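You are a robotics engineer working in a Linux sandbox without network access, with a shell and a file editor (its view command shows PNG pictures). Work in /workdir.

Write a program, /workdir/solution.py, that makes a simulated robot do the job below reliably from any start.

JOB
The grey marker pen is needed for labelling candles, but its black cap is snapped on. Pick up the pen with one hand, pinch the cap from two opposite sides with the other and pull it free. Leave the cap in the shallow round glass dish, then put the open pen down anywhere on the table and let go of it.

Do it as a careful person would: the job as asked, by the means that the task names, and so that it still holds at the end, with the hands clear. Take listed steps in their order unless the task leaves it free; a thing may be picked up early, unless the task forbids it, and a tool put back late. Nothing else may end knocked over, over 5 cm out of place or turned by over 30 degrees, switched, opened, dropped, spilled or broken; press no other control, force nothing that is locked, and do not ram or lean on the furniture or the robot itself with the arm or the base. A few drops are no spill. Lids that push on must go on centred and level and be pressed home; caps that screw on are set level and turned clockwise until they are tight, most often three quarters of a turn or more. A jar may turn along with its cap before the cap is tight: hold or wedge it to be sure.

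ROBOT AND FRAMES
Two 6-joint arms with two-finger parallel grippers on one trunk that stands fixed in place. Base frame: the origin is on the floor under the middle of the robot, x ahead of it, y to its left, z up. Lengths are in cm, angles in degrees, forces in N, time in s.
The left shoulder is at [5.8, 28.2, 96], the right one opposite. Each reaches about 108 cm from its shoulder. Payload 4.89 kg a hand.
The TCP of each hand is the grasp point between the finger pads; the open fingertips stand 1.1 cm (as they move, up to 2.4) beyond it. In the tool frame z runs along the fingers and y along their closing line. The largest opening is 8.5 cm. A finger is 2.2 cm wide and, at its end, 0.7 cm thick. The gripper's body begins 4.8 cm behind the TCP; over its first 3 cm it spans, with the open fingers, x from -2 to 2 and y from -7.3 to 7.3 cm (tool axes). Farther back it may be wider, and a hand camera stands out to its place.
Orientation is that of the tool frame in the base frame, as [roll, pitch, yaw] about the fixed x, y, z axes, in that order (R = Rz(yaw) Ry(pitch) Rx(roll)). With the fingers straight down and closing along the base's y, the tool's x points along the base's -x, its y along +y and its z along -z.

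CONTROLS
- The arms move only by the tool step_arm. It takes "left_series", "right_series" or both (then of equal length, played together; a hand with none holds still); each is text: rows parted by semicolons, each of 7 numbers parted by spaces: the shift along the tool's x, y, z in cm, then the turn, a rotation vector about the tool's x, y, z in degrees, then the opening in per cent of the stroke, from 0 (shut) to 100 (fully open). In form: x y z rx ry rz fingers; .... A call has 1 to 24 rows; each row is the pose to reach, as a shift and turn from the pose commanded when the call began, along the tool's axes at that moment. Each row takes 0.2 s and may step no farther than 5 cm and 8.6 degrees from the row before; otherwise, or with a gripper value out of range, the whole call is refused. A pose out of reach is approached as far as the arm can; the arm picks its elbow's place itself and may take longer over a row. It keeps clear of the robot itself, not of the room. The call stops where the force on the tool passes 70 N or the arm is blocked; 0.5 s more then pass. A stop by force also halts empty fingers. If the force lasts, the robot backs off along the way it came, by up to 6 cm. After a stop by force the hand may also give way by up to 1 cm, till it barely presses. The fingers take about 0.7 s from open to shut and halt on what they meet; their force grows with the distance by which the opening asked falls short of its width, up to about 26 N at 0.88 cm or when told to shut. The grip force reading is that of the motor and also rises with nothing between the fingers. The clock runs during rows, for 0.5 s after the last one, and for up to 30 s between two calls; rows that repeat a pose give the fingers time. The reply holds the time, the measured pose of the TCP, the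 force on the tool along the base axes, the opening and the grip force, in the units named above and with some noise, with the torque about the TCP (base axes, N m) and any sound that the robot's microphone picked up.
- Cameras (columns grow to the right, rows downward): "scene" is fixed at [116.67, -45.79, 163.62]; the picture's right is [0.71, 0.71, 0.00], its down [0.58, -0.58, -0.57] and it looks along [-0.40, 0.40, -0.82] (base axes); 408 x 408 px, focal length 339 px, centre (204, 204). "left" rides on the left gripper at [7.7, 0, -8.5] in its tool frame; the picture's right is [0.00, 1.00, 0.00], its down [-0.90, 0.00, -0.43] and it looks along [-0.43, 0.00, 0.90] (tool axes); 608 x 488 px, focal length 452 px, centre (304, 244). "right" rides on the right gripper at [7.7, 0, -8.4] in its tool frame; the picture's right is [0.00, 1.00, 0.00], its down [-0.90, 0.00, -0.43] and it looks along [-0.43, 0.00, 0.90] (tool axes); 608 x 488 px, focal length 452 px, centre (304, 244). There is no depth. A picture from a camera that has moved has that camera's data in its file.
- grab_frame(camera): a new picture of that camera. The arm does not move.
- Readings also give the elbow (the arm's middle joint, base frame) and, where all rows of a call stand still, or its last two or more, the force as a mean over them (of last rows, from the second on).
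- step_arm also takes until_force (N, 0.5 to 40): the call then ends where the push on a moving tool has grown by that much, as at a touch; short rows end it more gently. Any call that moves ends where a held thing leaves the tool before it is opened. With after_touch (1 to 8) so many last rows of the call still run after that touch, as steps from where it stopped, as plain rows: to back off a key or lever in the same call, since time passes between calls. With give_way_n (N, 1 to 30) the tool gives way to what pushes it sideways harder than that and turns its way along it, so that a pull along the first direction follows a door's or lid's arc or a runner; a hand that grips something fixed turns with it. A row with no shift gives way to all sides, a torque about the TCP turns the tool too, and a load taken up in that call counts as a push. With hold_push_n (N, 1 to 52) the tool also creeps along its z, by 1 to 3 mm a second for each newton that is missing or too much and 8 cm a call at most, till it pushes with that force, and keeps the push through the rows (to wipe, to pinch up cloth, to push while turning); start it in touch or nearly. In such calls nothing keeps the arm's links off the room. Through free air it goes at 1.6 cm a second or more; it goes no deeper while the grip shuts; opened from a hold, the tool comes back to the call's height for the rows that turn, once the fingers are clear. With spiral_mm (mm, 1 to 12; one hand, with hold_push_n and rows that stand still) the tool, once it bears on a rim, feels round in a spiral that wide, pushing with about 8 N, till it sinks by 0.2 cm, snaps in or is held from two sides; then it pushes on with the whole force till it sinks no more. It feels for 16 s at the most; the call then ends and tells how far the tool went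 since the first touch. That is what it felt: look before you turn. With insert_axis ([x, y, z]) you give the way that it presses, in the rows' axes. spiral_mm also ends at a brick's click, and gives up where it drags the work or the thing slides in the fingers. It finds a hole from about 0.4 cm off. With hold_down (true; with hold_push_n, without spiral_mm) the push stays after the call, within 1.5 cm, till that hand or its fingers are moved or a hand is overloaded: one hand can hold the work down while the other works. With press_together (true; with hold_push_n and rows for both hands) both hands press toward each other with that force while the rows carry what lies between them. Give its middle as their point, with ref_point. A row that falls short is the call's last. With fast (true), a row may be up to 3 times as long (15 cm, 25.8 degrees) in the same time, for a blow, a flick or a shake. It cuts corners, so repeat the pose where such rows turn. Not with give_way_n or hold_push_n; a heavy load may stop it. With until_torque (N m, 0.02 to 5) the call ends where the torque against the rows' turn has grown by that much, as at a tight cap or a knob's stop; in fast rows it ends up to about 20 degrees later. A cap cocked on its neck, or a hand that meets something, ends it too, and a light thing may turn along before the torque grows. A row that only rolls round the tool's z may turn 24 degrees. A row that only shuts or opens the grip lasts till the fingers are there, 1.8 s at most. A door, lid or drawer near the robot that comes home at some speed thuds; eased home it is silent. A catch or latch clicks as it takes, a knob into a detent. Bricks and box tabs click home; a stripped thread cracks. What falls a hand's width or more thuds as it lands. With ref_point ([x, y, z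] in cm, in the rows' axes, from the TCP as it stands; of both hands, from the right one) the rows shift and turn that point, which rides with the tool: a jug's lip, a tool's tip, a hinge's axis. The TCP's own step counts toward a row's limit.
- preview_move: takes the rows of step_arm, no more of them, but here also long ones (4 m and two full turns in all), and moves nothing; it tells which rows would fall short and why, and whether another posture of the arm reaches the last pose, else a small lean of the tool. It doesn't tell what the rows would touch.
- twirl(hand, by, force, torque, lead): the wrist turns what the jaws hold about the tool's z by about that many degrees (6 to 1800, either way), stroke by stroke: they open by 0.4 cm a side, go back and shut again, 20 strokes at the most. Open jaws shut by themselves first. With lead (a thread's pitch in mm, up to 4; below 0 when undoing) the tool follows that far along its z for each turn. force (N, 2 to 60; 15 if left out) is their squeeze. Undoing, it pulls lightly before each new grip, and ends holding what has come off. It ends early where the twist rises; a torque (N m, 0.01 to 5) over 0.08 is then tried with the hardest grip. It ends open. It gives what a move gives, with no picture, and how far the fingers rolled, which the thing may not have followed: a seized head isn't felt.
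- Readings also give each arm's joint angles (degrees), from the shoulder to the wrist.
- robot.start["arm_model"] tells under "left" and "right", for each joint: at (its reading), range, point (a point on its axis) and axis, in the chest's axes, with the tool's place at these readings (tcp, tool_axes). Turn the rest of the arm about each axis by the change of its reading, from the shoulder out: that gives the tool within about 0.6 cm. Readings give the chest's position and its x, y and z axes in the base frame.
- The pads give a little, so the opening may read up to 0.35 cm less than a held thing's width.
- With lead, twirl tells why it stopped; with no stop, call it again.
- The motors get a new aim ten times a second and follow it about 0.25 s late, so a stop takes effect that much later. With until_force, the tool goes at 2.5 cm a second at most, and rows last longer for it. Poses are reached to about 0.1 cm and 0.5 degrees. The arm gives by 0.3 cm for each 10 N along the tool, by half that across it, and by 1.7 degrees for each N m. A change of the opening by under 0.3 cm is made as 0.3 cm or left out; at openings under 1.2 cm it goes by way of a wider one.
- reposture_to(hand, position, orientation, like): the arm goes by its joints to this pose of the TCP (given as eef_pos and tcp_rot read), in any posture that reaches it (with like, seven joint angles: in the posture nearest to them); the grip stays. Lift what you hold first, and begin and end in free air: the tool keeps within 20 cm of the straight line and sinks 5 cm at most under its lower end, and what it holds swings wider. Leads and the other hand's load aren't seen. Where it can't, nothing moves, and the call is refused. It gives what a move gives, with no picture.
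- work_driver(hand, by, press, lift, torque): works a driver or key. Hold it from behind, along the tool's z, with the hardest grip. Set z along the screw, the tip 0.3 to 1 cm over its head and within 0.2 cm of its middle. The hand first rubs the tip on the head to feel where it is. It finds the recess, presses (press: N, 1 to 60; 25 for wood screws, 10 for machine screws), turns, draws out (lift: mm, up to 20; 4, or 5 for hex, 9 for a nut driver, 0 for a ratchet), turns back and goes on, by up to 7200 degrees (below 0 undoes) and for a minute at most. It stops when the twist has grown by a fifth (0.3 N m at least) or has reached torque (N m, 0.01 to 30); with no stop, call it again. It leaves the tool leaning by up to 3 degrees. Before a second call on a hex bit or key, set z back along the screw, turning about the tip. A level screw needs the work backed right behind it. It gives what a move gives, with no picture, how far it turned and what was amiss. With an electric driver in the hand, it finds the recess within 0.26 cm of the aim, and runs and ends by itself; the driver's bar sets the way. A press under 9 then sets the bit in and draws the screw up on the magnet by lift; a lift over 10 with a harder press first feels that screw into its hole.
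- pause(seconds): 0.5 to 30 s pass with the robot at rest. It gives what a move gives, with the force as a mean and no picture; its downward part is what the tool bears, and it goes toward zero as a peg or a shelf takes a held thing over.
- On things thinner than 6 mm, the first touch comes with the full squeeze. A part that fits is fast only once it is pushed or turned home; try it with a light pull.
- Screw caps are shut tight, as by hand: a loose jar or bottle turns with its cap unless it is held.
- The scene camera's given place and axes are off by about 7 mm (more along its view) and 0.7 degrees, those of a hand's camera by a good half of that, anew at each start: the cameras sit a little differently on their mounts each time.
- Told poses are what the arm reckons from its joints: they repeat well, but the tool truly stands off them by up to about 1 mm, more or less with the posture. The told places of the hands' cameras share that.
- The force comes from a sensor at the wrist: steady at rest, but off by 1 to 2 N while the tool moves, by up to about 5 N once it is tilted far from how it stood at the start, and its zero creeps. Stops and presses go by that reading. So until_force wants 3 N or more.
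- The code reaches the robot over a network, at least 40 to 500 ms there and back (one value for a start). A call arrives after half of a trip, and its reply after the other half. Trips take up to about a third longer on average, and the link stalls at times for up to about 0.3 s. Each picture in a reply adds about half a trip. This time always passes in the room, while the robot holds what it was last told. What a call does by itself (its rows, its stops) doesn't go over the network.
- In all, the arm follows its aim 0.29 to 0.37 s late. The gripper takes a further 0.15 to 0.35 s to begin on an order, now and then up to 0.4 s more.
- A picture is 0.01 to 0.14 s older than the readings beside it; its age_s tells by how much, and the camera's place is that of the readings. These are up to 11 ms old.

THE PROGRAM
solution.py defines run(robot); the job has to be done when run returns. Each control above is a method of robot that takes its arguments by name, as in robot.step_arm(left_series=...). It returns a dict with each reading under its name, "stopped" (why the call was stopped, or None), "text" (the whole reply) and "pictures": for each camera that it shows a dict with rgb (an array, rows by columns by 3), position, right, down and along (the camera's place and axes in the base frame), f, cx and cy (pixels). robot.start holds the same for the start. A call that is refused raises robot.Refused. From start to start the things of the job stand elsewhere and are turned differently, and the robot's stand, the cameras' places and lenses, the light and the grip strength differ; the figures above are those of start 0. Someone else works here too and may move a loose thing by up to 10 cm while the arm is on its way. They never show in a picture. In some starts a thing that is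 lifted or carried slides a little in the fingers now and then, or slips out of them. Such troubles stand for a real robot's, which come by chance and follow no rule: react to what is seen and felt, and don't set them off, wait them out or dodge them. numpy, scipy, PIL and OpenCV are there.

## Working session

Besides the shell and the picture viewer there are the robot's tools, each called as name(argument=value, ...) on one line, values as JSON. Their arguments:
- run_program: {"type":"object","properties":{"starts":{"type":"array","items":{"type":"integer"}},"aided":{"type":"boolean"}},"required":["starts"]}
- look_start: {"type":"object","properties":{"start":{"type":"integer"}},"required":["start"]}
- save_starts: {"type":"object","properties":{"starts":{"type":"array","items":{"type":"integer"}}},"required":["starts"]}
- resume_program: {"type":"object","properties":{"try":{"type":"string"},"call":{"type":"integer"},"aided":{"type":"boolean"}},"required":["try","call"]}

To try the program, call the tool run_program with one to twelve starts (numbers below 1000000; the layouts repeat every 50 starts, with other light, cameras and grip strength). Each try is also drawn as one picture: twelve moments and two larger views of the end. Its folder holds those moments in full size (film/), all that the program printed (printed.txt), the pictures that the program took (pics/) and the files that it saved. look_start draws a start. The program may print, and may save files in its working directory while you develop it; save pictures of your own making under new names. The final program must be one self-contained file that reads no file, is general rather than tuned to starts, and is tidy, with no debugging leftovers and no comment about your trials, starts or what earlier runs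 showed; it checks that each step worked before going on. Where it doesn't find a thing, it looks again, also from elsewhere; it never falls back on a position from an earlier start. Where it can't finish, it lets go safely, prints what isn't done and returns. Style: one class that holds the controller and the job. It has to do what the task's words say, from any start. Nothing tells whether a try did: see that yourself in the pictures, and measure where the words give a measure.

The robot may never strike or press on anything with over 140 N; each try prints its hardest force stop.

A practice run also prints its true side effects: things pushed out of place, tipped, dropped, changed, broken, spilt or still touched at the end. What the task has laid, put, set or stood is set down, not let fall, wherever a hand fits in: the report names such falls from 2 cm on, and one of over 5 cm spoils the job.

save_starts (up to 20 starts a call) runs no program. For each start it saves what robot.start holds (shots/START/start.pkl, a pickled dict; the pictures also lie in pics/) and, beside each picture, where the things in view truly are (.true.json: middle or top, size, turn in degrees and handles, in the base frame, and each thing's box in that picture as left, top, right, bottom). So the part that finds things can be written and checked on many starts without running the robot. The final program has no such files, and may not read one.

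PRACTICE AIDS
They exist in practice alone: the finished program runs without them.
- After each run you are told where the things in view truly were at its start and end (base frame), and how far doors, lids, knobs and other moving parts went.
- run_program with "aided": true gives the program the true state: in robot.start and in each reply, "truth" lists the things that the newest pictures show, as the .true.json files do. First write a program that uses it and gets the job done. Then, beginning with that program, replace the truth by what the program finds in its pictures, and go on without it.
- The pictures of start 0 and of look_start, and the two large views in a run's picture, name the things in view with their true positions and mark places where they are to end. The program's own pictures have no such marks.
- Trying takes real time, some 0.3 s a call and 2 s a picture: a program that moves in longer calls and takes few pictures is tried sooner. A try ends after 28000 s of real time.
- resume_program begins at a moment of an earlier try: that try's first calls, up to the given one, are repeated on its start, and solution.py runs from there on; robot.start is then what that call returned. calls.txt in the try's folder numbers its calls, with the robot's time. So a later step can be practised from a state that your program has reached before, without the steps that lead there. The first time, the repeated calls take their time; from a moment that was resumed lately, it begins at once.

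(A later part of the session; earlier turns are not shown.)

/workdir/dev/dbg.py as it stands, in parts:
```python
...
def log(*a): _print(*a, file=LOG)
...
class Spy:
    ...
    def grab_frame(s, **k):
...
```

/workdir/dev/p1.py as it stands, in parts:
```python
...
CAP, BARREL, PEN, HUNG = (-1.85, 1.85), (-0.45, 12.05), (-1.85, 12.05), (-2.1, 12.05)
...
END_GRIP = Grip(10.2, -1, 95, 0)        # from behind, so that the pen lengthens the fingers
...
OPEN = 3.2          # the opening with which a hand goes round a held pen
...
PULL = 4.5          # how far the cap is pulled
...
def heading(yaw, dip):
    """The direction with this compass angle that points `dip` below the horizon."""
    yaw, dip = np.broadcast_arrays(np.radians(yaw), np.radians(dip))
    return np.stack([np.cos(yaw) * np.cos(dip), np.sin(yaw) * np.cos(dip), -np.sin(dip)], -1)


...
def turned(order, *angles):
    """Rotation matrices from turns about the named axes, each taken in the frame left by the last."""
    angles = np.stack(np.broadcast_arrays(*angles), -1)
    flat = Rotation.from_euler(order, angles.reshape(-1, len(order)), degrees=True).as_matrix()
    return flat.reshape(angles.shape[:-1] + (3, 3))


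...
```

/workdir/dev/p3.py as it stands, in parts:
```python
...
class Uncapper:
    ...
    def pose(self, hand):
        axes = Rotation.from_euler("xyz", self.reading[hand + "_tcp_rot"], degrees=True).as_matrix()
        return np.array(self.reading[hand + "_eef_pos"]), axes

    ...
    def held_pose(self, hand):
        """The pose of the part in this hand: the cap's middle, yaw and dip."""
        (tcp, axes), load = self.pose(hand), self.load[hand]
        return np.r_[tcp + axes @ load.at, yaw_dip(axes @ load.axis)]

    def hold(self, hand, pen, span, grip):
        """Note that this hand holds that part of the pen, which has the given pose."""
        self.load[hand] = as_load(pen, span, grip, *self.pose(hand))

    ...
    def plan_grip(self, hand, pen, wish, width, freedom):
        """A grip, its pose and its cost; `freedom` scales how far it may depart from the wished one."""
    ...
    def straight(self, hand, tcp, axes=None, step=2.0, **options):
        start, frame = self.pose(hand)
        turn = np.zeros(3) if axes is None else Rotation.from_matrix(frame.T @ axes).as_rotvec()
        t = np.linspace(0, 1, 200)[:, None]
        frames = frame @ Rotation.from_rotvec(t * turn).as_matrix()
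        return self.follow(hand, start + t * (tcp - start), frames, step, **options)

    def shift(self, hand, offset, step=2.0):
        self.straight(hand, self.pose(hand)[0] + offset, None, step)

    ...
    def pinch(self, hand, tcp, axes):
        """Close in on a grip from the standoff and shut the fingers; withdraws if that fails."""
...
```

```bash
cd /workdir && cat dev/dbg.py dev/lg.sh dev/mk.sh; ls; ls dev runs; cat dev/off.py dev/sim.py /tmp/t9.py
```

```text
import pickle, time, traceback
np.set_printoptions(precision=2, suppress=True, linewidth=170)
LOG = open('log.txt', 'w', buffering=1); FITS = []; _print = print
def log(*a): _print(*a, file=LOG)
def print(*a): _print(*a); log('!!', *a)
class Spy:
    def __init__(s, robot): s.r = robot; s.start = robot.start; s.Refused = robot.Refused; s.T = {}; s.n = 0; s.t = 0; s.seen = {}
    def grab_frame(s, **k):
        r = s.r.grab_frame(**k); s.n += 1
        for t in r.get('truth', []):
            if t['name'] not in ('marker pen', 'marker cap', 'glass dish'): continue
            c = np.array(t['centre']); old = s.T.get(t['name'])
            if old is None or length(old - c) > .25:
                log('      truth', s.n, t['name'], c, t.get('yaw'), t.get('tilt')); s.T[t['name']] = c
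            s.seen[t['name']] = (s.n, c, t.get('yaw'), t.get('tilt'))
        return r
    def __getattr__(s, name):
        def call(**k):
            r = getattr(s.r, name)(**k); s.n += 1; s.t = r['time_s']; h = 'left' if 'left_series' in k else 'right'
            extra = [l[:110] for l in r['text'].split('\n') if not l.startswith(('left_', 'right_', 'chest', 'time_s', 'stopped')) and 'joints allow' not in l]
            if r['stopped'] or extra: log('    >>', s.n, h, str(r['stopped'])[:70], extra, r[h + '_eef_pos'], 'F', r[h + '_contact_force'], 'w', r['left_gripper_width'], r['right_gripper_width'])
            return r
        return call
STOP = [None]; RESUME = []; STATES = {}; ACT = [None]
def save(s):
    d = {k: v for k, v in s.__dict__.items() if k not in ('robot', 'reading', 'steps', 'points', 'distances', 'bare', 'load', 'misses')}
    d['load'] = {h: l and dict(l.__dict__, grip=tuple(l.grip)) for h, l in s.load.items()}; d['left_steps'] = len(s.steps)
    STATES[s.robot.n] = pickle.dumps(d); pickle.dump(STATES, open('states.pkl', 'wb'))
def restore(u, run, n, maprun=None):
    d = pickle.loads(pickle.load(open('/workdir/runs/%s/states.pkl' % run, 'rb'))[n]); u.steps = u.steps[-d.pop('left_steps'):]
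    d['load'] = {h: l and SimpleNamespace(**dict(l, grip=Grip(*l['grip']))) for h, l in d['load'].items()}; u.__dict__.update(d)
    p, dist, u.bare = pickle.load(open('/workdir/runs/%s/map%d.pkl' % (maprun or run, u.surveys), 'rb')); u.points = p.astype(float); u.distances = dist.astype(float); u.robot.n = n
def trace(name):
    f = getattr(Uncapper, name)
    def g(s, *a, **k):
        log('[%d t=%.0f] %s' % (s.robot.n, s.robot.t, name), *[NAMES.get(x, x) if not isinstance(x, Grip) else x.spot for x in a if isinstance(x, (str, int, tuple))]); save(s)
        if name == STOP[0]: raise SystemExit
        r = f(s, *a, **k); save(s)
        if name == 'survey':
            log('  table %.2f' % s.table, 'dish', s.dish); pickle.dump((s.points.astype(np.float32), s.distances.astype(np.float16), s.bare), open('map%d.pkl' % s.surveys, 'wb'))
        if name in ('pinch',): log('  w', s.width('left'), s.width('right'), 'F', s.reading['left_contact_force'], s.reading['right_contact_force'])
        return r
    setattr(Uncapper, name, g)
for n in 'survey pick join pinch set_down place_cap hang_cap tip_cap lay regroup give_up inspect_dish'.split():
    if hasattr(Uncapper, n): trace(n)
_ch = Uncapper.cheapest
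def cheapest(cost, starts, spread, what, most=BLOCKED):
    c = _ch(cost, starts, spread, what, 1e9); v = cost(*c)[0]
    if len(c) < 12 and not what.startswith('look') or v > 12: log('  plan', what, c[:, 0] if len(c) < 12 else '', 'cost %.1f' % v)
    if v >= most: raise RuntimeError("there is no room or reach to " + what)
    return c
Uncapper.cheapest = staticmethod(cheapest)
_look = Uncapper.look
def look(s, hand):
    v = _look(s, hand); v.n = s.robot.n; v.mount = s.mounts[hand].copy(); v.q = {h: (s.joints(h), s.width(h)) for h in OTHER}; return v
Uncapper.look = look
DEPTH = [0]
def errors(pen, span):
    T = SPY[0].seen; out = ''
    if pen is None: return out
    ax = heading(*pen[3:])
    for name, at in (('marker pen', 5.8), ('marker cap', span[0] - CAP[0])):
        if name in T and T[name][0] > SPY[0].n - 4 and span != (CAP if name == 'marker pen' else BARREL):
            e = pen[:3] + at * ax - T[name][1]
            out += ' | %s al %.2f ac %.2f' % (name[7:], e @ ax, length(e - ax * (e @ ax)))
            if name == 'marker pen' or span == CAP: out += ' yaw %.0f dip %.0f' % ((pen[3] - T[name][2] + 90 + 180) % 360 - 180, pen[4] - 90 + T[name][3])
    return out
def shown(f):
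    def g(*a, **k):
        DEPTH[0] += 1
        try: r = f(*a, **k)
        finally: DEPTH[0] -= 1
        if not DEPTH[0]:
            span = a[2] if f.__name__ == 'fit_pen' else a[4]
            log('  ', f.__name__, r[0], '%.2f' % r[1], errors(r[0], span) if f.__name__ != 'find_rim' else '')
            FITS.append((f.__name__, [(v.n, v.hand, v.mount if hasattr(v, 'mount') else None, v.q) for v in a[0]], a[1:], r, dict(SPY[0].seen)))
            pickle.dump(FITS, open('fits.pkl', 'wb'))
        return r
    return g
find_rim, find_part, fit_pen = shown(find_rim), shown(find_part), shown(fit_pen)
SPY = []
_run = run
def run(robot):
    spy = Spy(robot); SPY.append(spy); t0 = time.process_time()
    try:
        if RESUME:
            spy.start = dict(pickle.load(open('/workdir/shots/%d/start.pkl' % (int(RESUME[0].split('start')[1]) % 50), 'rb')), **robot.start)
            u = Uncapper(spy); restore(u, *RESUME); (ACT[0] or Uncapper.work)(u)
        else: _run(spy)
    except SystemExit: pass
    except Exception: (log(traceback.format_exc()), _print('CRASH'))
    spy.grab_frame(camera='scene'); print('end calls %d t %.0f cpu %.0f' % (spy.n, spy.t, time.process_time() - t0))
# compact log: sh dev/lg.sh RUN...
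for r in "$@"; do echo "== $r"; grep -v "take hold\|pass the pen\|^  w \|truth.*marker pen\|find_part.*pen al.*dip\|  table " /workdir/runs/$r/log.txt | sed 's/stopped in row \([0-9]*\) ([a-z ]*): the force on the tool changed[a-z ]*/touch/; s/  */ /g' | cut -c1-${W:-150} | head -${N:-70}; done
cd /workdir; cat dev/p1.py dev/p2.py dev/p3.py $1 > solution.py; python3 -c "import ast;ast.parse(open('solution.py').read())"
dev
pics
runs
shots
solution.py
start0
dev:
010_start0.pkl
010_start18.pkl
010_start4.pkl
010_start7.pkl
base.py
c_011_start1.pkl
c_011_start10.pkl
c_011_start12.pkl
c_011_start14.pkl
c_011_start15.pkl
c_011_start3.pkl
c_011_start5.pkl
c_011_start8.pkl
c_012_start1.pkl
c_012_start10.pkl
c_012_start17.pkl
c_012_start8.pkl
c_013_start0.pkl
c_013_start13.pkl
cal.pkl
dbg.py
e1.py
e2.py
e3.py
e4.py
e5.py
evfit.py
fits.py
lg.sh
mk.sh
mont.py
off.py
p1.py
p2.py
p3.py
p3_019.py
sim.py
vis.py
x.py

runs:
002_start0
005_start13
006_start13
007_start13
008_start13
009_start6
010_start0
010_start11
010_start16
010_start18
010_start2
010_start4
010_start7
010_start9
011_start1
011_start10
011_start12
011_start14
011_start15
011_start3
011_start5
011_start8
012_start1
012_start10
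012_start17
012_start8
013_start0
013_start13
014_start8
015_start8
016_start8
017_start8
018_start0
018_start13
018_start17
018_start8
019_start0
019_start1
019_start13
019_start15
020_start0
020_start1
020_start6
020_start9
021_start0
022_start0
023_start0
024_start0
026_start0
026_start1
026_start6
import glob,json,pickle,time,sys,os
exec(open('/workdir/dev/p1.py').read()); exec(open('/workdir/dev/p2.py').read())
np.set_printoptions(precision=2,suppress=True,linewidth=170)
def arms(st):
    s=pickle.load(open(f'/workdir/shots/{st%50}/start.pkl','rb'))
    return {h:SimpleNamespace(side=1 if h=='right' else -1,base=np.array(s['chest position'])+s['arm_model'][h]['point'][0],limits=np.array(s['arm_model'][h]['range'])[JOINTS]) for h in OTHER}
def loadv(f,A,mounts=None,width=8.5):
    j=json.load(open(f[:-4]+'.json')); j['rgb']=cv2.imread(f)[...,::-1].copy(); h=f.split('_')[-1][:-4]
    R=np.column_stack([j['right'],j['down'],j['along']])@CAMERA_AXES.T; p=np.array(j['position'])-R@CAMERA_AT
    v=make_view(h,j,mounts[h] if mounts else np.zeros(6),[robot_shape(A[h],inverse(A[h],p,R)[0],width,None)]); v.rgb=j['rgb']; v.name=os.path.basename(f); return v
def pics(run): return [f for f in sorted(glob.glob(f'/workdir/runs/{run}/pics/*.png')) if '/000_' not in f and 'scene' not in f]
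def truth(st):
    T={}
    for c in ['scene','left','right']:
        for t in json.load(open(f'/workdir/shots/{st%50}/pics/000_{c}.true.json'))['things']: T[t['name']]=np.array(t['centre'])
    return T
def survey(run,n=44):
    st=int(run.split('start')[1]); A=arms(st); V=[loadv(f,A) for f in pics(run)[:n]]; c=f'/workdir/dev/c_{run}.pkl'
    if not os.path.exists(c):
        t=time.time(); m=calibrate(V); t1=time.time(); P=point_cloud(V); print('times',t1-t,time.time()-t1); pickle.dump((m,P),open(c,'wb'))
    m,P=pickle.load(open(c,'rb'))
    for v in V: remount(v,m[v.hand])
    return st,A,V,m,P
def hpic(P,k=6):
    H=np.zeros((85*k,140*k),np.float32); ij=((P[:,:2]-MAP_LOW[:2])*k).astype(int); ok=(ij>=0).all(1)&(ij<H.shape).all(1)
    np.maximum.at(H,(ij[ok,0],ij[ok,1]),P[ok,2]); H=cv2.dilate(H,np.ones((2,2)))
    im=cv2.applyColorMap(np.clip((H-73)*8.5,0,255).astype(np.uint8),cv2.COLORMAP_TURBO); im[H==0]=0
    return im[::-1,::-1].copy()
exec(open('/workdir/dev/off.py').read()); exec(open('/workdir/dev/p3.py').read())
class Fake:
    """kinematic stand-in: plays rows exactly"""
    class Refused(Exception): pass
    def __init__(s,st):
        s.start=pickle.load(open(f'/workdir/shots/{st%50}/start.pkl','rb')); s.r=dict(s.start); s.A=arms(st); s.log=[]
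    def step_arm(s,**k):
        h='left' if 'left_series' in k else 'right'; rows=np.array([[float(x) for x in r.split()] for r in k[h+'_series'].split(';')])
        assert len(rows)<=24,len(rows)
        p=np.array(s.r[h+'_eef_pos']); R=Rotation.from_euler('xyz',s.r[h+'_tcp_rot'],degrees=True).as_matrix()
        P=p+rows[:,:3]@R.T; Rs=R@Rotation.from_rotvec(rows[:,3:6],degrees=True).as_matrix()
        assert length(np.diff(np.r_[[p],P],axis=0)).max()<5
        Q=np.r_[[R],Rs]; assert np.degrees(Rotation.from_matrix(Q[1:]@Q[:-1].transpose(0,2,1)).magnitude()).max()<8.6
        q,sl=inverse(s.A[h],P,Rs); s.log+=[(h,x) for x in q]
        s.r=dict(s.r); s.r[h+'_eef_pos']=P[-1]; s.r[h+'_tcp_rot']=Rotation.from_matrix(Rs[-1]).as_euler('xyz',degrees=True)
        s.r[h+'_joint angles']=np.insert(q[-1],2,0); s.r[h+'_gripper_width']=max(1.0,rows[-1,6]*.085); s.r['text']=''; s.r['stopped']='touch' if k.get('until_force') in (3,4) else None
        return s.r
def offline(run):
    st=int(run.split('start')[1]); m,P=pickle.load(open(f'/workdir/dev/c_{run}.pkl','rb')); T=truth(st)
    u=Uncapper(Fake(st)); u.points=P; u.table=76.; u.dish=T['glass dish']+[0,0,.55]; u.lying[PEN]=np.r_[T['marker pen']+[0,5.8,0],-90,0]; u.draw_map(u.lying[PEN],PEN); u.T=T
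    u.swing('left',REST); u.swing('right',REST)
    return u
def verbose():
    global fit_pen,find_rim,find_part,project
    ch=Uncapper.cheapest
    def cheapest(cost,starts,spread,what,most=BLOCKED):
        t=time.time(); c=ch(cost,starts,spread,what,1e9); v=cost(*c)[0]
        if len(c)<12 or v>12: print('  ',what,c[:,0] if len(c)<12 else '','cost %.2f'%v,'%.1fs'%(time.time()-t),flush=True)
        if v>=most: raise RuntimeError(what)
        return c
    Uncapper.cheapest=staticmethod(cheapest)
    Uncapper.look=lambda s,h:None
    fit_pen=lambda v,p,s,sp,n:(p,1); project=lambda v,p:p
    find_rim=lambda v,lo,hi,z,d:(np.r_[(np.array(lo)+hi)/2,z],1)
    find_part=lambda v,lo,hi,z,sp:(np.r_[(np.array(lo)+hi)/2,z[0],0,0],1)
exec(open('dev/sim.py').read()); verbose()
for run in sys.argv[1:]:
    u=offline(run); print(run,u.lying,u.dish)
    try:
        for _,f in u.steps: f()
    except RuntimeError as e: print('FAIL',e)
```

```bash
cd /workdir && W=190 N=60 sh dev/lg.sh 026_start6; grep -n "^  w " runs/026_start6/log.txt runs/026_start1/log.txt runs/026_start0/log.txt | cut -c1-170; cat dev/x.py; cat dev/fits.py
```

```text
== 026_start6
[0 t=0] survey the pen
 truth 5 glass dish [120.5 -2.2 76.7] 165.0 0
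 truth 28 marker cap [101.9 8. 85. ] 0.0 90
 find_rim [120.59 -2.29 77.2 ] 0.59 
 plan set the cap in the dish [104.92 -3.93 56.15 39.15 -55.67] cost 531.6
[99 t=142] pick right the pen 10.6
 fit_pen [102.11 8.08 85.05 -90.44 -0.31] 0.89 | pen al -0.08 ac 0.10 yaw -0 dip -0 | cap al -0.08 ac 0.21
 fit_pen [101.87 8.01 85.37 -90.15 -0. ] 0.76 | pen al -0.01 ac 0.40 yaw -0 dip -0 | cap al -0.01 ac 0.37
[107 t=158] pinch right
[111 t=166] join right -0.45
 truth 115 marker cap [88.5 28.6 84.5] 27.0 92
 fit_pen [ 88.66 28.42 84.68 -66.05 -1.22] 0.76 | pen al 0.30 ac 0.01 yaw -3 dip 1 | cap al 0.23 ac 0.19
[118 t=187] pinch left
[126 t=204] join left 10.2
 truth 131 marker cap [95.3 25. 93.6] 2.0 97
 fit_pen [ 95.44 25.03 93.64 -125.67 -8.15] 0.76 | pen al -0.10 ac 0.09 yaw -38 dip -1 | cap al -0.09 ac 0.19
[134 t=225] pinch right
 >> 138 left None ['heard: pop'] [97.78, 29.2, 94.55] F [0.0, 0.0, 0.5] w 0.99 0.99
 plan set the cap in the dish [106.93 16.44 82.59 41.25 -29.63] cost 622.1
[138 t=233] hang_cap left
 >> 140 left touch[] [95.99, 26.85, 95.05] F [0.8, 1.2, 0.6] w 0.99 0.99
 >> 143 left touch[] [95.08, 25.8, 95.3] F [-0.3, 0.9, 0.4] w 0.99 0.99
 >> 146 left None ['heard: thud'] [95.24, 25.94, 95.23] F [0.3, 0.6, 0.6] w 1.72 0.99
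[149 t=257] tip_cap
 plan tip the cap into the dish [118.83 -2.84 5.67 12.27 5.15 33.93 2.16] cost 142.9
!! Setback: there is no room or reach to tip the cap into the dish.
[149 t=257] regroup
[149 t=257] tip_cap
 plan tip the cap into the dish [118.83 -2.84 5.67 12.27 5.15 33.93 2.16] cost 142.9
!! Setback: there is no room or reach to tip the cap into the dish.
[149 t=257] regroup
[149 t=257] tip_cap
 plan tip the cap into the dish [118.83 -2.84 5.67 12.27 5.15 33.93 2.16] cost 142.9
!! Setback: there is no room or reach to tip the cap into the dish.
[149 t=257] regroup
[149 t=257] tip_cap
 plan tip the cap into the dish [118.83 -2.84 5.67 12.27 5.15 33.93 2.16] cost 142.9
!! Setback: there is no room or reach to tip the cap into the dish.
[149 t=257] regroup
[149 t=257] tip_cap
 plan tip the cap into the dish [118.83 -2.84 5.67 12.27 5.15 33.93 2.16] cost 142.9
!! Setback: there is no room or reach to tip the cap into the dish.
[149 t=257] regroup
[149 t=257] tip_cap
 plan tip the cap into the dish [118.83 -2.84 5.67 12.27 5.15 33.93 2.16] cost 142.9
!! Setback: there is no room or reach to tip the cap into the dish.
[149 t=257] regroup
[149 t=257] tip_cap
 plan tip the cap into the dish [118.83 -2.84 5.67 12.27 5.15 33.93 2.16] cost 142.9
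!! Setback: there is no room or reach to tip the cap into the dish.
[149 t=257] regroup
[149 t=257] tip_cap
 plan tip the cap into the dish [118.83 -2.84 5.67 12.27 5.15 33.93 2.16] cost 142.9
!! Setback: there is no room or reach to tip the cap into the dish.
[149 t=257] regroup
[149 t=257] tip_cap
 plan tip the cap into the dish [118.83 -2.84 5.67 12.27 5.15 33.93 2.16] cost 142.9
!! Setback: there is no room or reach to tip the cap into the dish.
[149 t=257] regroup
[149 t=257] tip_cap
runs/026_start6/log.txt:18:  w 8.5 0.99 F [-0.3, -0.3, -0.4] [0.6, -0.6, 2.2]
runs/026_start6/log.txt:26:  w 1.06 0.99 F [0.5, 0.2, 0.6] [2.0, -2.9, 3.2]
runs/026_start6/log.txt:34:  w 1.06 0.99 F [0.7, 0.2, 0.5] [3.4, -4.2, 3.5]
runs/026_start1/log.txt:18:  w 8.5 1.04 F [0.5, 0.3, -0.3] [2.2, 0.4, 1.9]
runs/026_start1/log.txt:26:  w 1.09 0.99 F [0.1, -0.3, -0.1] [3.2, 0.7, 1.8]
runs/026_start1/log.txt:34:  w 1.09 0.99 F [0.3, 0.9, -0.5] [1.3, -0.8, 0.5]
runs/026_start1/log.txt:56:  w 0.96 0.99 F [-0.3, 1.2, 0.1] [1.7, -0.2, -0.1]
runs/026_start0/log.txt:18:  w 8.5 1.05 F [0.2, -0.1, 0.0] [-1.3, 0.2, -0.8]
runs/026_start0/log.txt:26:  w 1.05 1.05 F [0.7, 0.2, 1.1] [-2.2, 1.1, -2.2]
runs/026_start0/log.txt:34:  w 1.05 0.99 F [0.1, 0.3, 0.3] [-3.5, -0.7, -1.0]
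runs/026_start0/log.txt:103:  w 0.99 0.99 F [0.9, -1.7, 1.1] [-4.0, 2.0, -0.9]

RESUME[:] = ['020_start0', 137]
def act(u):
    pen = u.held_pose('right'); A = turned('ZY', *pen[3:]); ax = A[:, 0]; seat = u.pose('left')[0] + pen[:3] - u.held_pose('left')[:3]
    u.look('right'); u.look('left')
    for dy, dz in ((0,0),(.1, 0), (.2, 0), (.3, 0), (.45, 0), (-.1, 0), (-.2, 0), (-.3, 0), (0, 0), (0, .1), (0, .2), (0, .3), (0, 0), (0, -.1), (0, -.2), (0, -.3), (0, 0)):
        aim = seat + A[:, 1] * dy + A[:, 2] * dz
        u.straight('left', aim - 3.2 * ax, None, 0.8)
        t = u.straight('left', aim + 0.6 * ax, None, 0.2, until_force=4); e = (u.pose('left')[0] - seat) @ A
        r = u.robot.r.grab_frame(camera='right'); T = {t['name']: t for t in r['truth']}
        log('PECK', dy, dz, t, e, [(T[n]['centre'], T[n]['tilt']) for n in ('marker pen', 'marker cap') if n in T])
        u.straight('left', aim - 3.2 * ax, None, 0.8)
ACT[0] = act
exec(open('/workdir/dev/off.py').read())
def fits(run):
    st=int(run.split('start')[1]); A=arms(st); out=[]
    for name,vs,args,res,seen in pickle.load(open(f'/workdir/runs/{run}/fits.pkl','rb')):
        out.append(SimpleNamespace(run=run,name=name,vs=vs,args=args,res=res,seen=seen,A=A,n=vs[-1][0]))
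    return out
def views(F):
    V=[]
    for n,h,m,q in F.vs:
        grabs=[int(l.split()[0]) for l in open(f'/workdir/runs/{F.run}/calls.txt') if 'grab' in l]
        f=[p for p in sorted(glob.glob(f'/workdir/runs/{F.run}/pics/*.png'),key=lambda p:int(p.split('/')[-1].split('_')[0])) if '/000_' not in p][grabs.index(n)]
        j=json.load(open(f[:-4]+'.json')); j['rgb']=cv2.imread(f)[...,::-1].copy()
        v=make_view(h,j,m,[robot_shape(F.A[k],*q[k],None) for k in OTHER]); v.rgb=j['rgb']; v.n=n; V.append(v)
    return V
def true_pose(F,span):
    T=F.seen; p=T.get('marker pen'); c=T.get('marker cap')
    p=p if p and p[0]>F.n-4 else None; c=c if c and c[0]>F.n-4 else None
    if span==CAP: return None if c is None else np.r_[c[1],c[2]-90,90-c[3]]
    if p is None: return None
    if span==PEN and c: ax=unit(p[1]-c[1]); ax=heading(yaw_dip(ax)[0],(yaw_dip(ax)[1]+90-p[3])/2)
    elif span==PEN: ax=heading(F.res[0][3],90-p[3])
    else: ax=heading(p[2]-90 if abs((p[2]-90-F.res[0][3]+180)%360-180)<4 else F.res[0][3],90-p[3])
    return np.r_[p[1]-5.8*ax,yaw_dip(ax)]
def overlay(v,pens,span,k=2,mask=True):
    im=cv2.resize(v.rgb[...,::-1],None,fx=k,fy=k,interpolation=cv2.INTER_CUBIC)
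    if mask:
        cs,_=cv2.findContours(cv2.resize(v.mask,None,fx=k,fy=k,interpolation=cv2.INTER_NEAREST),cv2.RETR_LIST,cv2.CHAIN_APPROX_NONE); cv2.drawContours(im,cs,-1,(255,0,255),1)
    for pen,col in pens:
        if pen is None: continue
        ax=heading(*pen[3:])
        for a,b in ((span[0],min(1.85,span[1])),(1.85,span[1])):
            P=pen[:3]+np.array([a,b])[:,None]*ax; side=unit(np.cross(ax,P[0]-v.at))*0.55
            px=(project(v,np.array([P[0]+side,P[1]+side,P[1]-side,P[0]-side]))+.5)*k-.5
            cv2.polylines(im,[np.int32(px*16)],True,col,1,cv2.LINE_AA,4)
    return im
```

```bash
cd /workdir && cat > dev/x.py <<'EOF'

RESUME[:] = ['026_start6', 134]
def tr(u, tag):
    for h in ('left', 'right'):
        r = u.robot.r.grab_frame(camera=h); T = {t['name']: t for t in r['truth']}
        log(tag, h, [(n, T[n]['centre'], T[n].get('yaw'), T[n].get('tilt')) for n in ('marker pen', 'marker cap') if n in T], 'F', r['left_contact_force'], r['right_contact_force'], r['left_wrist_torque'], r['right_wrist_torque'])
def act(u):
    pen = u.held_pose('left'); g, tcp, axes, _ = u.plan_grip('right', pen, END_GRIP, OPEN, 0.1)
    tr(u, 'before'); log(pen, u.pose('left'), u.pose('right'))
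    u.pinch('right', tcp, axes); u.hold('right', pen, PEN, END_GRIP)
    tr(u, 'pinched')
    u.shift('left', -PULL * heading(*pen[3:]), 0.4)
    tr(u, 'pulled')
ACT[0] = act
EOF
sh dev/mk.sh "dev/dbg.py dev/x.py"; sed -n 130,147p runs/026_start6/calls.txt | cut -c1-150
```

```text
130 218.3 s step_arm
131 218.3 s grab_frame
132 221.1 s step_arm
133 221.2 s grab_frame
134 224.7 s step_arm
135 226.2 s step_arm
136 228.5 s step_arm
137 229.9 s step_arm
138 233.4 s step_arm
139 236.4 s step_arm
140 238.9 s step_arm
141 240.3 s step_arm
142 241.6 s step_arm
143 245.3 s step_arm
144 247.2 s step_arm
145 249.1 s step_arm
146 250.3 s step_arm
147 251.4 s step_arm
```

resume_program(try="026_start6", call=134, aided=true)

```text
start 6: the program ran to its end; ended at 225 s after 2 calls; force stops 0; side effects: marker/cap is still touched; picture: runs/027_start6/film.png
truly, at the start (base frame, cm): marker pen middle [102.0, 2.2, 85.0], turned 0.0 degrees; glass dish middle [120.5, -2.2, 76.7], turned 165.0 degrees; round scale tare key middle [86.4, -27.7, 77.8], slid to -0.0 (shut 0.0, open 0.1); round scale power key middle [86.2, -36.2, 77.8], slid to -0.0 (shut 0.0, open 0.1)
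truly, at the end (base frame, cm): marker pen middle [92.0, 20.3, 94.4], turned 2.0 degrees; glass dish middle [120.5, -2.2, 76.7], turned 165.0 degrees; marker cap middle [95.3, 25.0, 93.5], turned 2.0 degrees; wooden pot middle [111.1, 28.4, 79.0], turned -90.0 degrees; candle middle [102.0, 3.0, 80.3], turned -90.0 degrees; small clear jar middle [113.2, 16.2, 80.3], turned -90.0 degrees; hot plate plug middle [104.7, 48.0, 83.8], turned 90.0 degrees; tall steel jug middle [95.7, -13.6, 82.1], turned -29.0 degrees; white candle jar middle [121.4, 13.5, 81.1], turned -90.0 degrees; hot plate cord middle [119.2, 45.4, 76.8]; wick holder middle [110.6, -14.7, 86.5], turned -78.0 degrees; wick middle [110.5, -14.5, 84.5], turned -90.0 degrees; grey candle jar middle [110.5, -14.5, 81.1], turned -90.0 degrees; wick holder middle [132.0, 30.0, 76.4], turned 0.0 degrees; black box lid middle [135.6, 17.6, 79.6], turned -88.0 degrees; black box middle [135.6, 17.6, 77.9], turned -88.0 degrees
truly, parts that move: round scale tare key slides from 0 (shut) to 1 (open) mm: -0 at the start, -0 to -0 on the way, -0 at the end; round scale power key slides from 0 (shut) to 1 (open) mm: -0 at the start, -0 to -0 on the way, -0 at the end
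CRASH
end calls 135 t 0 cpu 0
```

```bash
cd /workdir && tail -5 runs/027_start6/log.txt; ls shots
```

```text
      truth 135 marker pen [92.  20.3 94.4] 2.0 97
      truth 135 glass dish [120.5  -2.2  76.7] 165.0 0
      truth 135 marker cap [95.3 25.  93.5] 2.0 97
!! end calls 135 t 0 cpu 0
0
1
10
100
101
11
12
13
14
15
16
17
18
19
2
20
21
22
23
24
25
26
27
28
29
3
30
31
32
33
34
35
36
37
38
39
4
40
41
42
43
44
45
46
47
48
49
5
50
51
52
53
6
7
8
9
```

```bash
cd /workdir && head -20 runs/027_start6/log.txt; ls runs/026_start6
```

```text
  plan take hold [-8.27  0.   -0.06 -0.  ] cost 0.3
Traceback (most recent call last):
  File "solution.py", line 1393, in run
    u = Uncapper(spy); restore(u, *RESUME); (ACT[0] or Uncapper.work)(u)
                                            ~~~~~~~~~~~~~~~~~~~~~~~~~^^^
  File "solution.py", line 1406, in act
    tr(u, 'before'); log(pen, u.pose('left'), u.pose('right'))
    ~~^^^^^^^^^^^^^
  File "solution.py", line 1403, in tr
    log(tag, h, [(n, T[n]['centre'], T[n].get('yaw'), T[n].get('tilt')) for n in ('marker pen', 'marker cap') if n in T], 'F', r['left_contact_force'], r['right_contact_force'], r['left_wrist_torque'], r['right_wrist_torque'])
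                                                                                                                               ~^^^^^^^^^^^^^^^^^^^^^^
KeyError: 'left_contact_force'

      truth 135 marker pen [92.  20.3 94.4] 2.0 97
      truth 135 glass dish [120.5  -2.2  76.7] 165.0 0
      truth 135 marker cap [95.3 25.  93.5] 2.0 97
!! end calls 135 t 0 cpu 0
calls.txt
film
film.png
fits.pkl
log.txt
map1.pkl
pics
printed.txt
solution.py
states.pkl
```

```bash
cd /workdir && sed -i "s/'F', r\['left_contact_force'\].*$/'F', *[u.reading[k] for k in ('left_contact_force','right_contact_force','left_wrist_torque','right_wrist_torque')])/" dev/x.py && sh dev/mk.sh "dev/dbg.py dev/x.py"
```

```text
(no output)
```

resume_program(try="026_start6", call=134, aided=true)

```text
start 6: the program ran to its end; ended at 235 s after 11 calls; force stops 0; side effects: marker is still touched; marker/cap is still touched; picture: runs/028_start6/film.png
truly, at the start (base frame, cm): marker pen middle [102.0, 2.2, 85.0], turned 0.0 degrees; glass dish middle [120.5, -2.2, 76.7], turned 165.0 degrees; round scale tare key middle [86.4, -27.7, 77.8], slid to -0.0 (shut 0.0, open 0.1); round scale power key middle [86.2, -36.2, 77.8], slid to -0.0 (shut 0.0, open 0.1)
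truly, at the end (base frame, cm): marker pen middle [92.0, 20.3, 94.4], turned 3.0 degrees; glass dish middle [120.5, -2.2, 76.7], turned 165.0 degrees; marker cap middle [98.0, 28.6, 92.9], turned 3.0 degrees; wooden pot middle [111.1, 28.4, 79.0], turned -90.0 degrees; hot plate plug middle [104.7, 48.0, 83.8], turned 90.0 degrees; candle middle [102.0, 3.0, 80.3], turned -90.0 degrees; small clear jar middle [113.2, 16.2, 80.3], turned -90.0 degrees; white candle jar middle [121.4, 13.5, 81.1], turned -90.0 degrees; hot plate cord middle [119.2, 45.4, 76.8]; tall steel jug middle [95.7, -13.6, 82.1], turned -29.0 degrees; wick holder middle [110.6, -14.7, 86.5], turned -78.0 degrees; wick holder middle [132.0, 30.0, 76.4], turned 0.0 degrees; wick middle [110.5, -14.5, 84.5], turned -90.0 degrees; grey candle jar middle [110.5, -14.5, 81.1], turned -90.0 degrees; black box lid middle [135.6, 17.6, 79.6], turned -88.0 degrees; black box middle [135.6, 17.6, 77.9], turned -88.0 degrees
truly, parts that move: round scale tare key slides from 0 (shut) to 1 (open) mm: -0 at the start, -0 to -0 on the way, -0 at the end; round scale power key slides from 0 (shut) to 1 (open) mm: -0 at the start, -0 to -0 on the way, -0 at the end
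end calls 139 t 234 cpu 0
```

```bash
cd /workdir && cat runs/028_start6/log.txt | cut -c1-260; cat dev/mont.py; ls runs/028_start6/pics; python3 -c "
import cv2,glob,numpy as np
f=sorted(glob.glob('runs/028_start6/pics/*.png')); f=[x for x in f if 'scene' not in x][-6:]
im=[cv2.imread(x) for x in f]; cv2.imwrite('/tmp/m.png',np.vstack([np.hstack(im[0::2]),np.hstack(im[1::2])]))"
```

```text
  plan take hold [-8.27  0.   -0.06 -0.  ] cost 0.3
before left [('marker pen', [92.0, 20.3, 94.4], 2.0, 97), ('marker cap', [95.3, 25.0, 93.5], 2.0, 97)] F [0.2, 0.2, 0.1] [4.3, -5.1, 3.2] [0.0, 0.05, 0.0] [-0.33, 0.32, 0.87]
before right [('marker pen', [92.0, 20.3, 94.4], 2.0, 97), ('marker cap', [95.3, 25.0, 93.5], 2.0, 97)] F [0.2, 0.2, 0.1] [4.3, -5.1, 3.2] [0.0, 0.05, 0.0] [-0.33, 0.32, 0.87]
[  95.45   25.05   93.64 -125.67   -8.15] (array([95.16, 25.58, 95.22]), array([[-0.57, -0.79,  0.2 ],
       [-0.81,  0.52, -0.26],
       [ 0.11, -0.31, -0.94]])) (array([84.76,  9.86, 95.54]), array([[-0.09,  0.81,  0.57],
       [ 0.13, -0.56,  0.82],
       [ 0.99,  0.15, -0.06]]))
[134 t=0] pinch right
  w 1.06 0.99 F [0.6, 0.1, 0.2] [3.5, -4.8, 3.3]
pinched left [('marker pen', [92.0, 20.3, 94.4], 3.0, 97), ('marker cap', [95.3, 25.0, 93.5], 3.0, 97)] F [0.6, 0.1, 0.2] [3.5, -4.8, 3.3] [0.02, 0.09, -0.01] [-0.33, 0.28, 0.74]
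pinched right [('marker pen', [92.0, 20.3, 94.4], 3.0, 97), ('marker cap', [95.3, 25.0, 93.5], 3.0, 97)] F [0.6, 0.1, 0.2] [3.5, -4.8, 3.3] [0.02, 0.09, -0.01] [-0.33, 0.28, 0.74]
    >> 138 left None ['heard: pop'] [97.77, 29.21, 94.58] F [-0.1, 0.2, 0.8] w 1.06 0.99
pulled left [('marker pen', [92.0, 20.3, 94.4], 3.0, 97), ('marker cap', [98.0, 28.6, 92.9], 3.0, 97)] F [-0.1, 0.2, 0.8] [3.9, -4.7, 3.3] [0.02, 0.01, 0.03] [-0.36, 0.32, 0.78]
pulled right [('marker pen', [92.0, 20.3, 94.4], 3.0, 97), ('marker cap', [98.0, 28.6, 92.9], 3.0, 97)] F [-0.1, 0.2, 0.8] [3.9, -4.7, 3.3] [0.02, 0.01, 0.03] [-0.36, 0.32, 0.78]
      truth 139 marker pen [92.  20.3 94.4] 3.0 97
      truth 139 glass dish [120.5  -2.2  76.7] 165.0 0
      truth 139 marker cap [98.  28.6 92.9] 3.0 97
!! end calls 139 t 234 cpu 0
import sys,glob
from PIL import Image,ImageDraw
# usage: mont.py out cols scale files...
out,cols,sc=sys.argv[1],int(sys.argv[2]),float(sys.argv[3]); F=sys.argv[4:]
w,h=int(608*sc),int(488*sc)
W=Image.new('RGB',(w*cols,h*((len(F)+cols-1)//cols)))
for i,f in enumerate(F):
    im=Image.open(f).convert('RGB'); k=min(w/im.width,h/im.height); im=im.resize((int(im.width*k),int(im.height*k)),Image.LANCZOS)
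    ImageDraw.Draw(im).text((3,3),'/'.join(f.split('/')[-3::2]),fill=(255,255,0)); W.paste(im,(i%cols*w,i//cols*h))
W.save(out)
164_left.json
164_left.png
165_right.json
165_right.png
169_left.json
169_left.png
170_right.json
170_right.png
173_left.json
173_left.png
174_right.json
174_right.png
175_scene.json
175_scene.png
```

View /tmp/m.png

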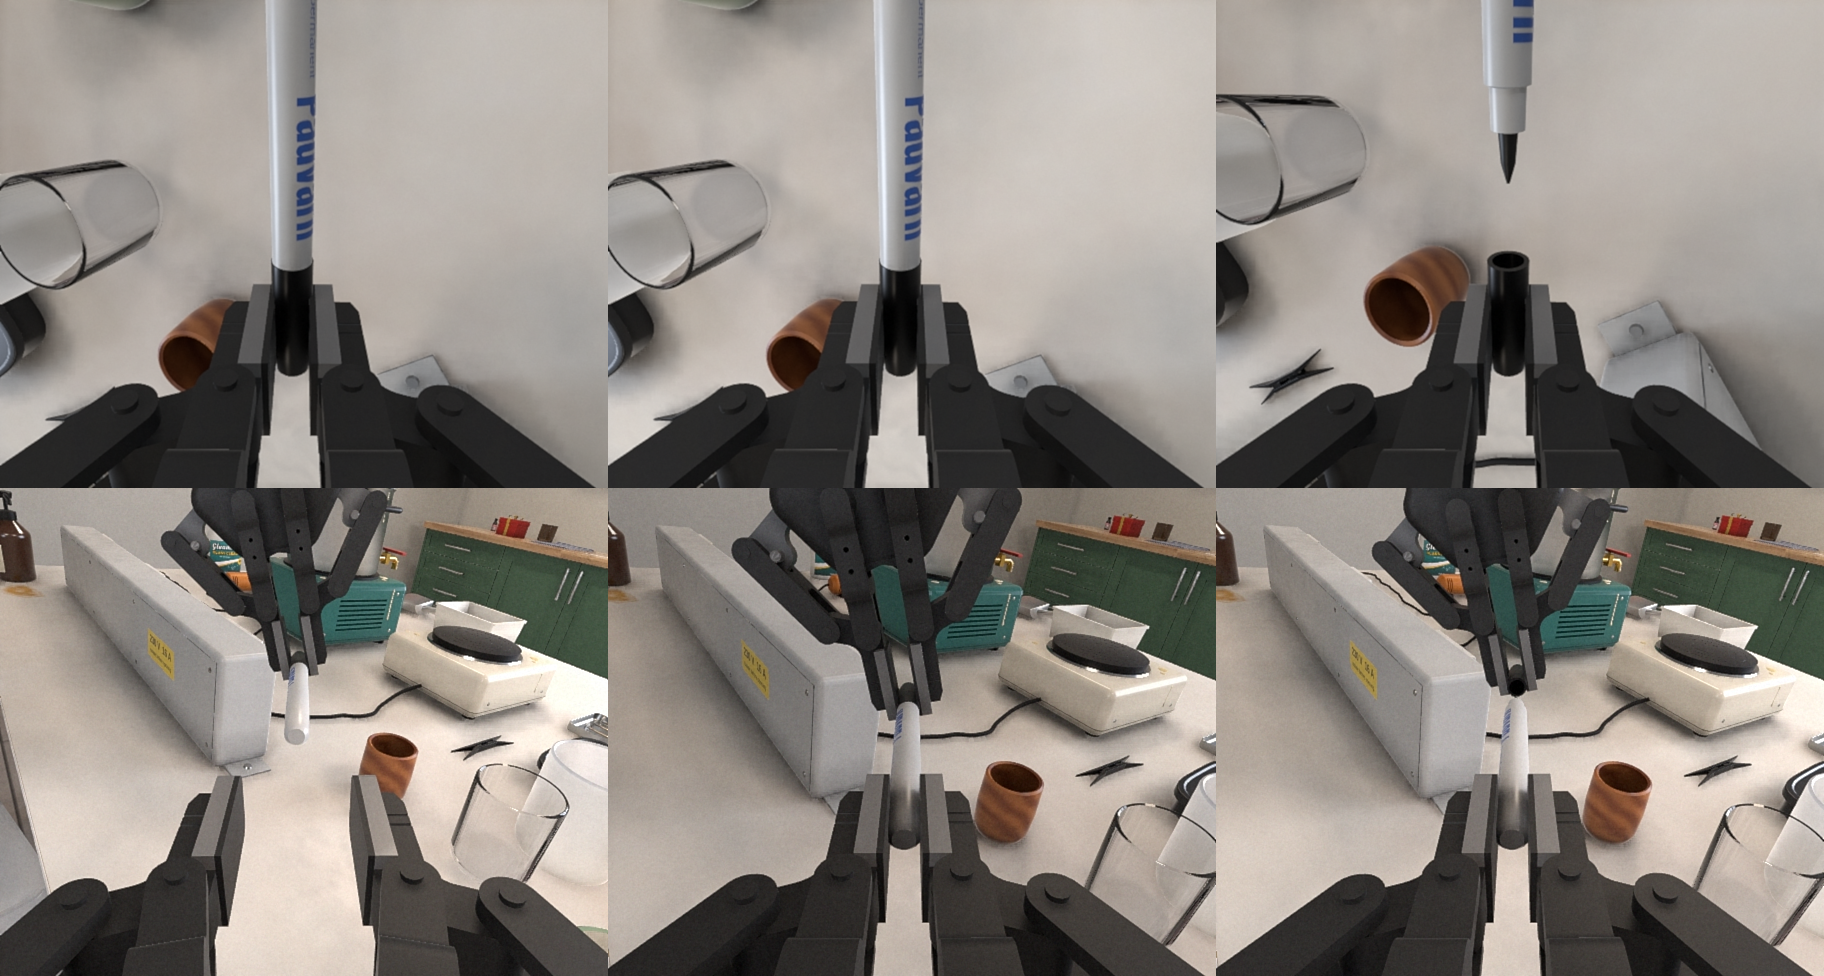

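```bash
cd /workdir && cat > dev/x.py <<'EOF'

RESUME[:] = ['026_start6', 138]
def tr(u, tag):
    for h in ('left', 'right'):
        r = u.robot.r.grab_frame(camera=h); T = {t['name']: t for t in r['truth']}
    log(tag, [(n, T[n]['centre'], T[n].get('yaw'), T[n].get('tilt')) for n in ('marker pen', 'marker cap') if n in T], u.pose('left')[0])
def act(u):
    tr(u, 'pulled'); hand, holder = 'left', 'right'
    axes = turned("ZY", *u.held_pose(holder)[3:])
    for k in range(2):
        seat = u.pose(hand)[0] + u.held_pose(holder)[:3] - u.held_pose(hand)[:3]
        seat += 0.13 * np.sqrt(k) * axes[:, 1:] @ heading(137.5 * k, 0)[:2]
        u.straight(hand, seat - 2.7 * axes[:, 0], None, 0.8)
        touched = u.straight(hand, seat + axes[:, 0], None, 0.2, until_force=4)
        tr(u, 'peck')
        u.straight(hand, seat - 2.7 * axes[:, 0], None, 0.8)
ACT[0] = act
EOF
sh dev/mk.sh "dev/dbg.py dev/x.py"
```

```text
(no output)
```

resume_program(try="026_start6", call=138, aided=true)

```text
start 6: the program ran to its end; ended at 249 s after 13 calls; force stops 0; side effects: marker is still touched; marker/cap is still touched; picture: runs/029_start6/film.png
truly, at the start (base frame, cm): marker pen middle [102.0, 2.2, 85.0], turned 0.0 degrees; glass dish middle [120.5, -2.2, 76.7], turned 165.0 degrees; round scale tare key middle [86.4, -27.7, 77.8], slid to -0.0 (shut 0.0, open 0.1); round scale power key middle [86.2, -36.2, 77.8], slid to -0.0 (shut 0.0, open 0.1)
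truly, at the end (base frame, cm): marker pen middle [91.9, 20.1, 94.4], turned 0.0 degrees; glass dish middle [120.5, -2.2, 76.7], turned 165.0 degrees; marker cap middle [97.1, 27.5, 93.0], turned 30.0 degrees; wooden pot middle [111.1, 28.4, 79.0], turned -90.0 degrees; candle middle [102.0, 3.0, 80.3], turned -90.0 degrees; hot plate plug middle [104.7, 48.0, 83.8], turned 90.0 degrees; small clear jar middle [113.2, 16.2, 80.3], turned -90.0 degrees; white candle jar middle [121.4, 13.5, 81.1], turned -90.0 degrees; tall steel jug middle [95.7, -13.6, 82.1], turned -29.0 degrees; hot plate cord middle [119.2, 45.4, 76.8]; wick holder middle [110.6, -14.7, 86.5], turned -78.0 degrees; wick middle [110.5, -14.5, 84.5], turned -90.0 degrees; grey candle jar middle [110.5, -14.5, 81.1], turned -90.0 degrees; wick holder middle [132.0, 30.0, 76.4], turned 0.0 degrees; black box lid middle [135.6, 17.6, 79.6], turned -88.0 degrees; black box middle [135.6, 17.6, 77.9], turned -88.0 degrees
truly, parts that move: round scale tare key slides from 0 (shut) to 1 (open) mm: -0 at the start, -0 to -0 on the way, -0 at the end; round scale power key slides from 0 (shut) to 1 (open) mm: -0 at the start, -0 to -0 on the way, -0 at the end
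end calls 145 t 248 cpu 0
```

```bash
cd /workdir && cat runs/029_start6/log.txt | cut -c1-260; python3 -c "
import cv2,glob,numpy as np
f=sorted(glob.glob('runs/029_start6/pics/*.png')); f=[x for x in f if 'scene' not in x][-6:]
im=[cv2.resize(cv2.imread(x)[100:400,170:440],None,fx=1.6,fy=1.6) for x in f]; cv2.imwrite('/tmp/m.png',np.vstack([np.hstack(im[0::2]),np.hstack(im[1::2])]))"
```

```text
pulled [('marker pen', [92.0, 20.3, 94.4], 2.0, 97), ('marker cap', [98.0, 28.6, 92.9], 3.0, 97)] [97.77 29.23 94.55]
    >> 140 left stopped in row 18 (left hand): the force on the tool changed by as muc [] [95.18, 25.56, 95.27] F [0.5, 1.1, 0.6] w 1.06 0.99
peck [('marker pen', [92.0, 20.2, 94.4], 1.0, 97), ('marker cap', [95.4, 24.9, 93.6], 3.0, 97)] [95.18 25.56 95.27]
    >> 143 left stopped in row 16 (left hand): the force on the tool changed by as muc [] [95.22, 25.83, 95.33] F [0.6, 1.2, 0.5] w 1.06 0.99
peck [('marker pen', [91.9, 20.0, 94.4], 1.0, 97), ('marker cap', [95.7, 25.6, 93.5], 30.0, 99)] [95.22 25.83 95.33]
      truth 145 marker pen [91.9 20.1 94.4] 0.0 97
      truth 145 glass dish [120.5  -2.2  76.7] 165.0 0
      truth 145 marker cap [97.1 27.5 93. ] 30.0 100
!! end calls 145 t 248 cpu 0
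```

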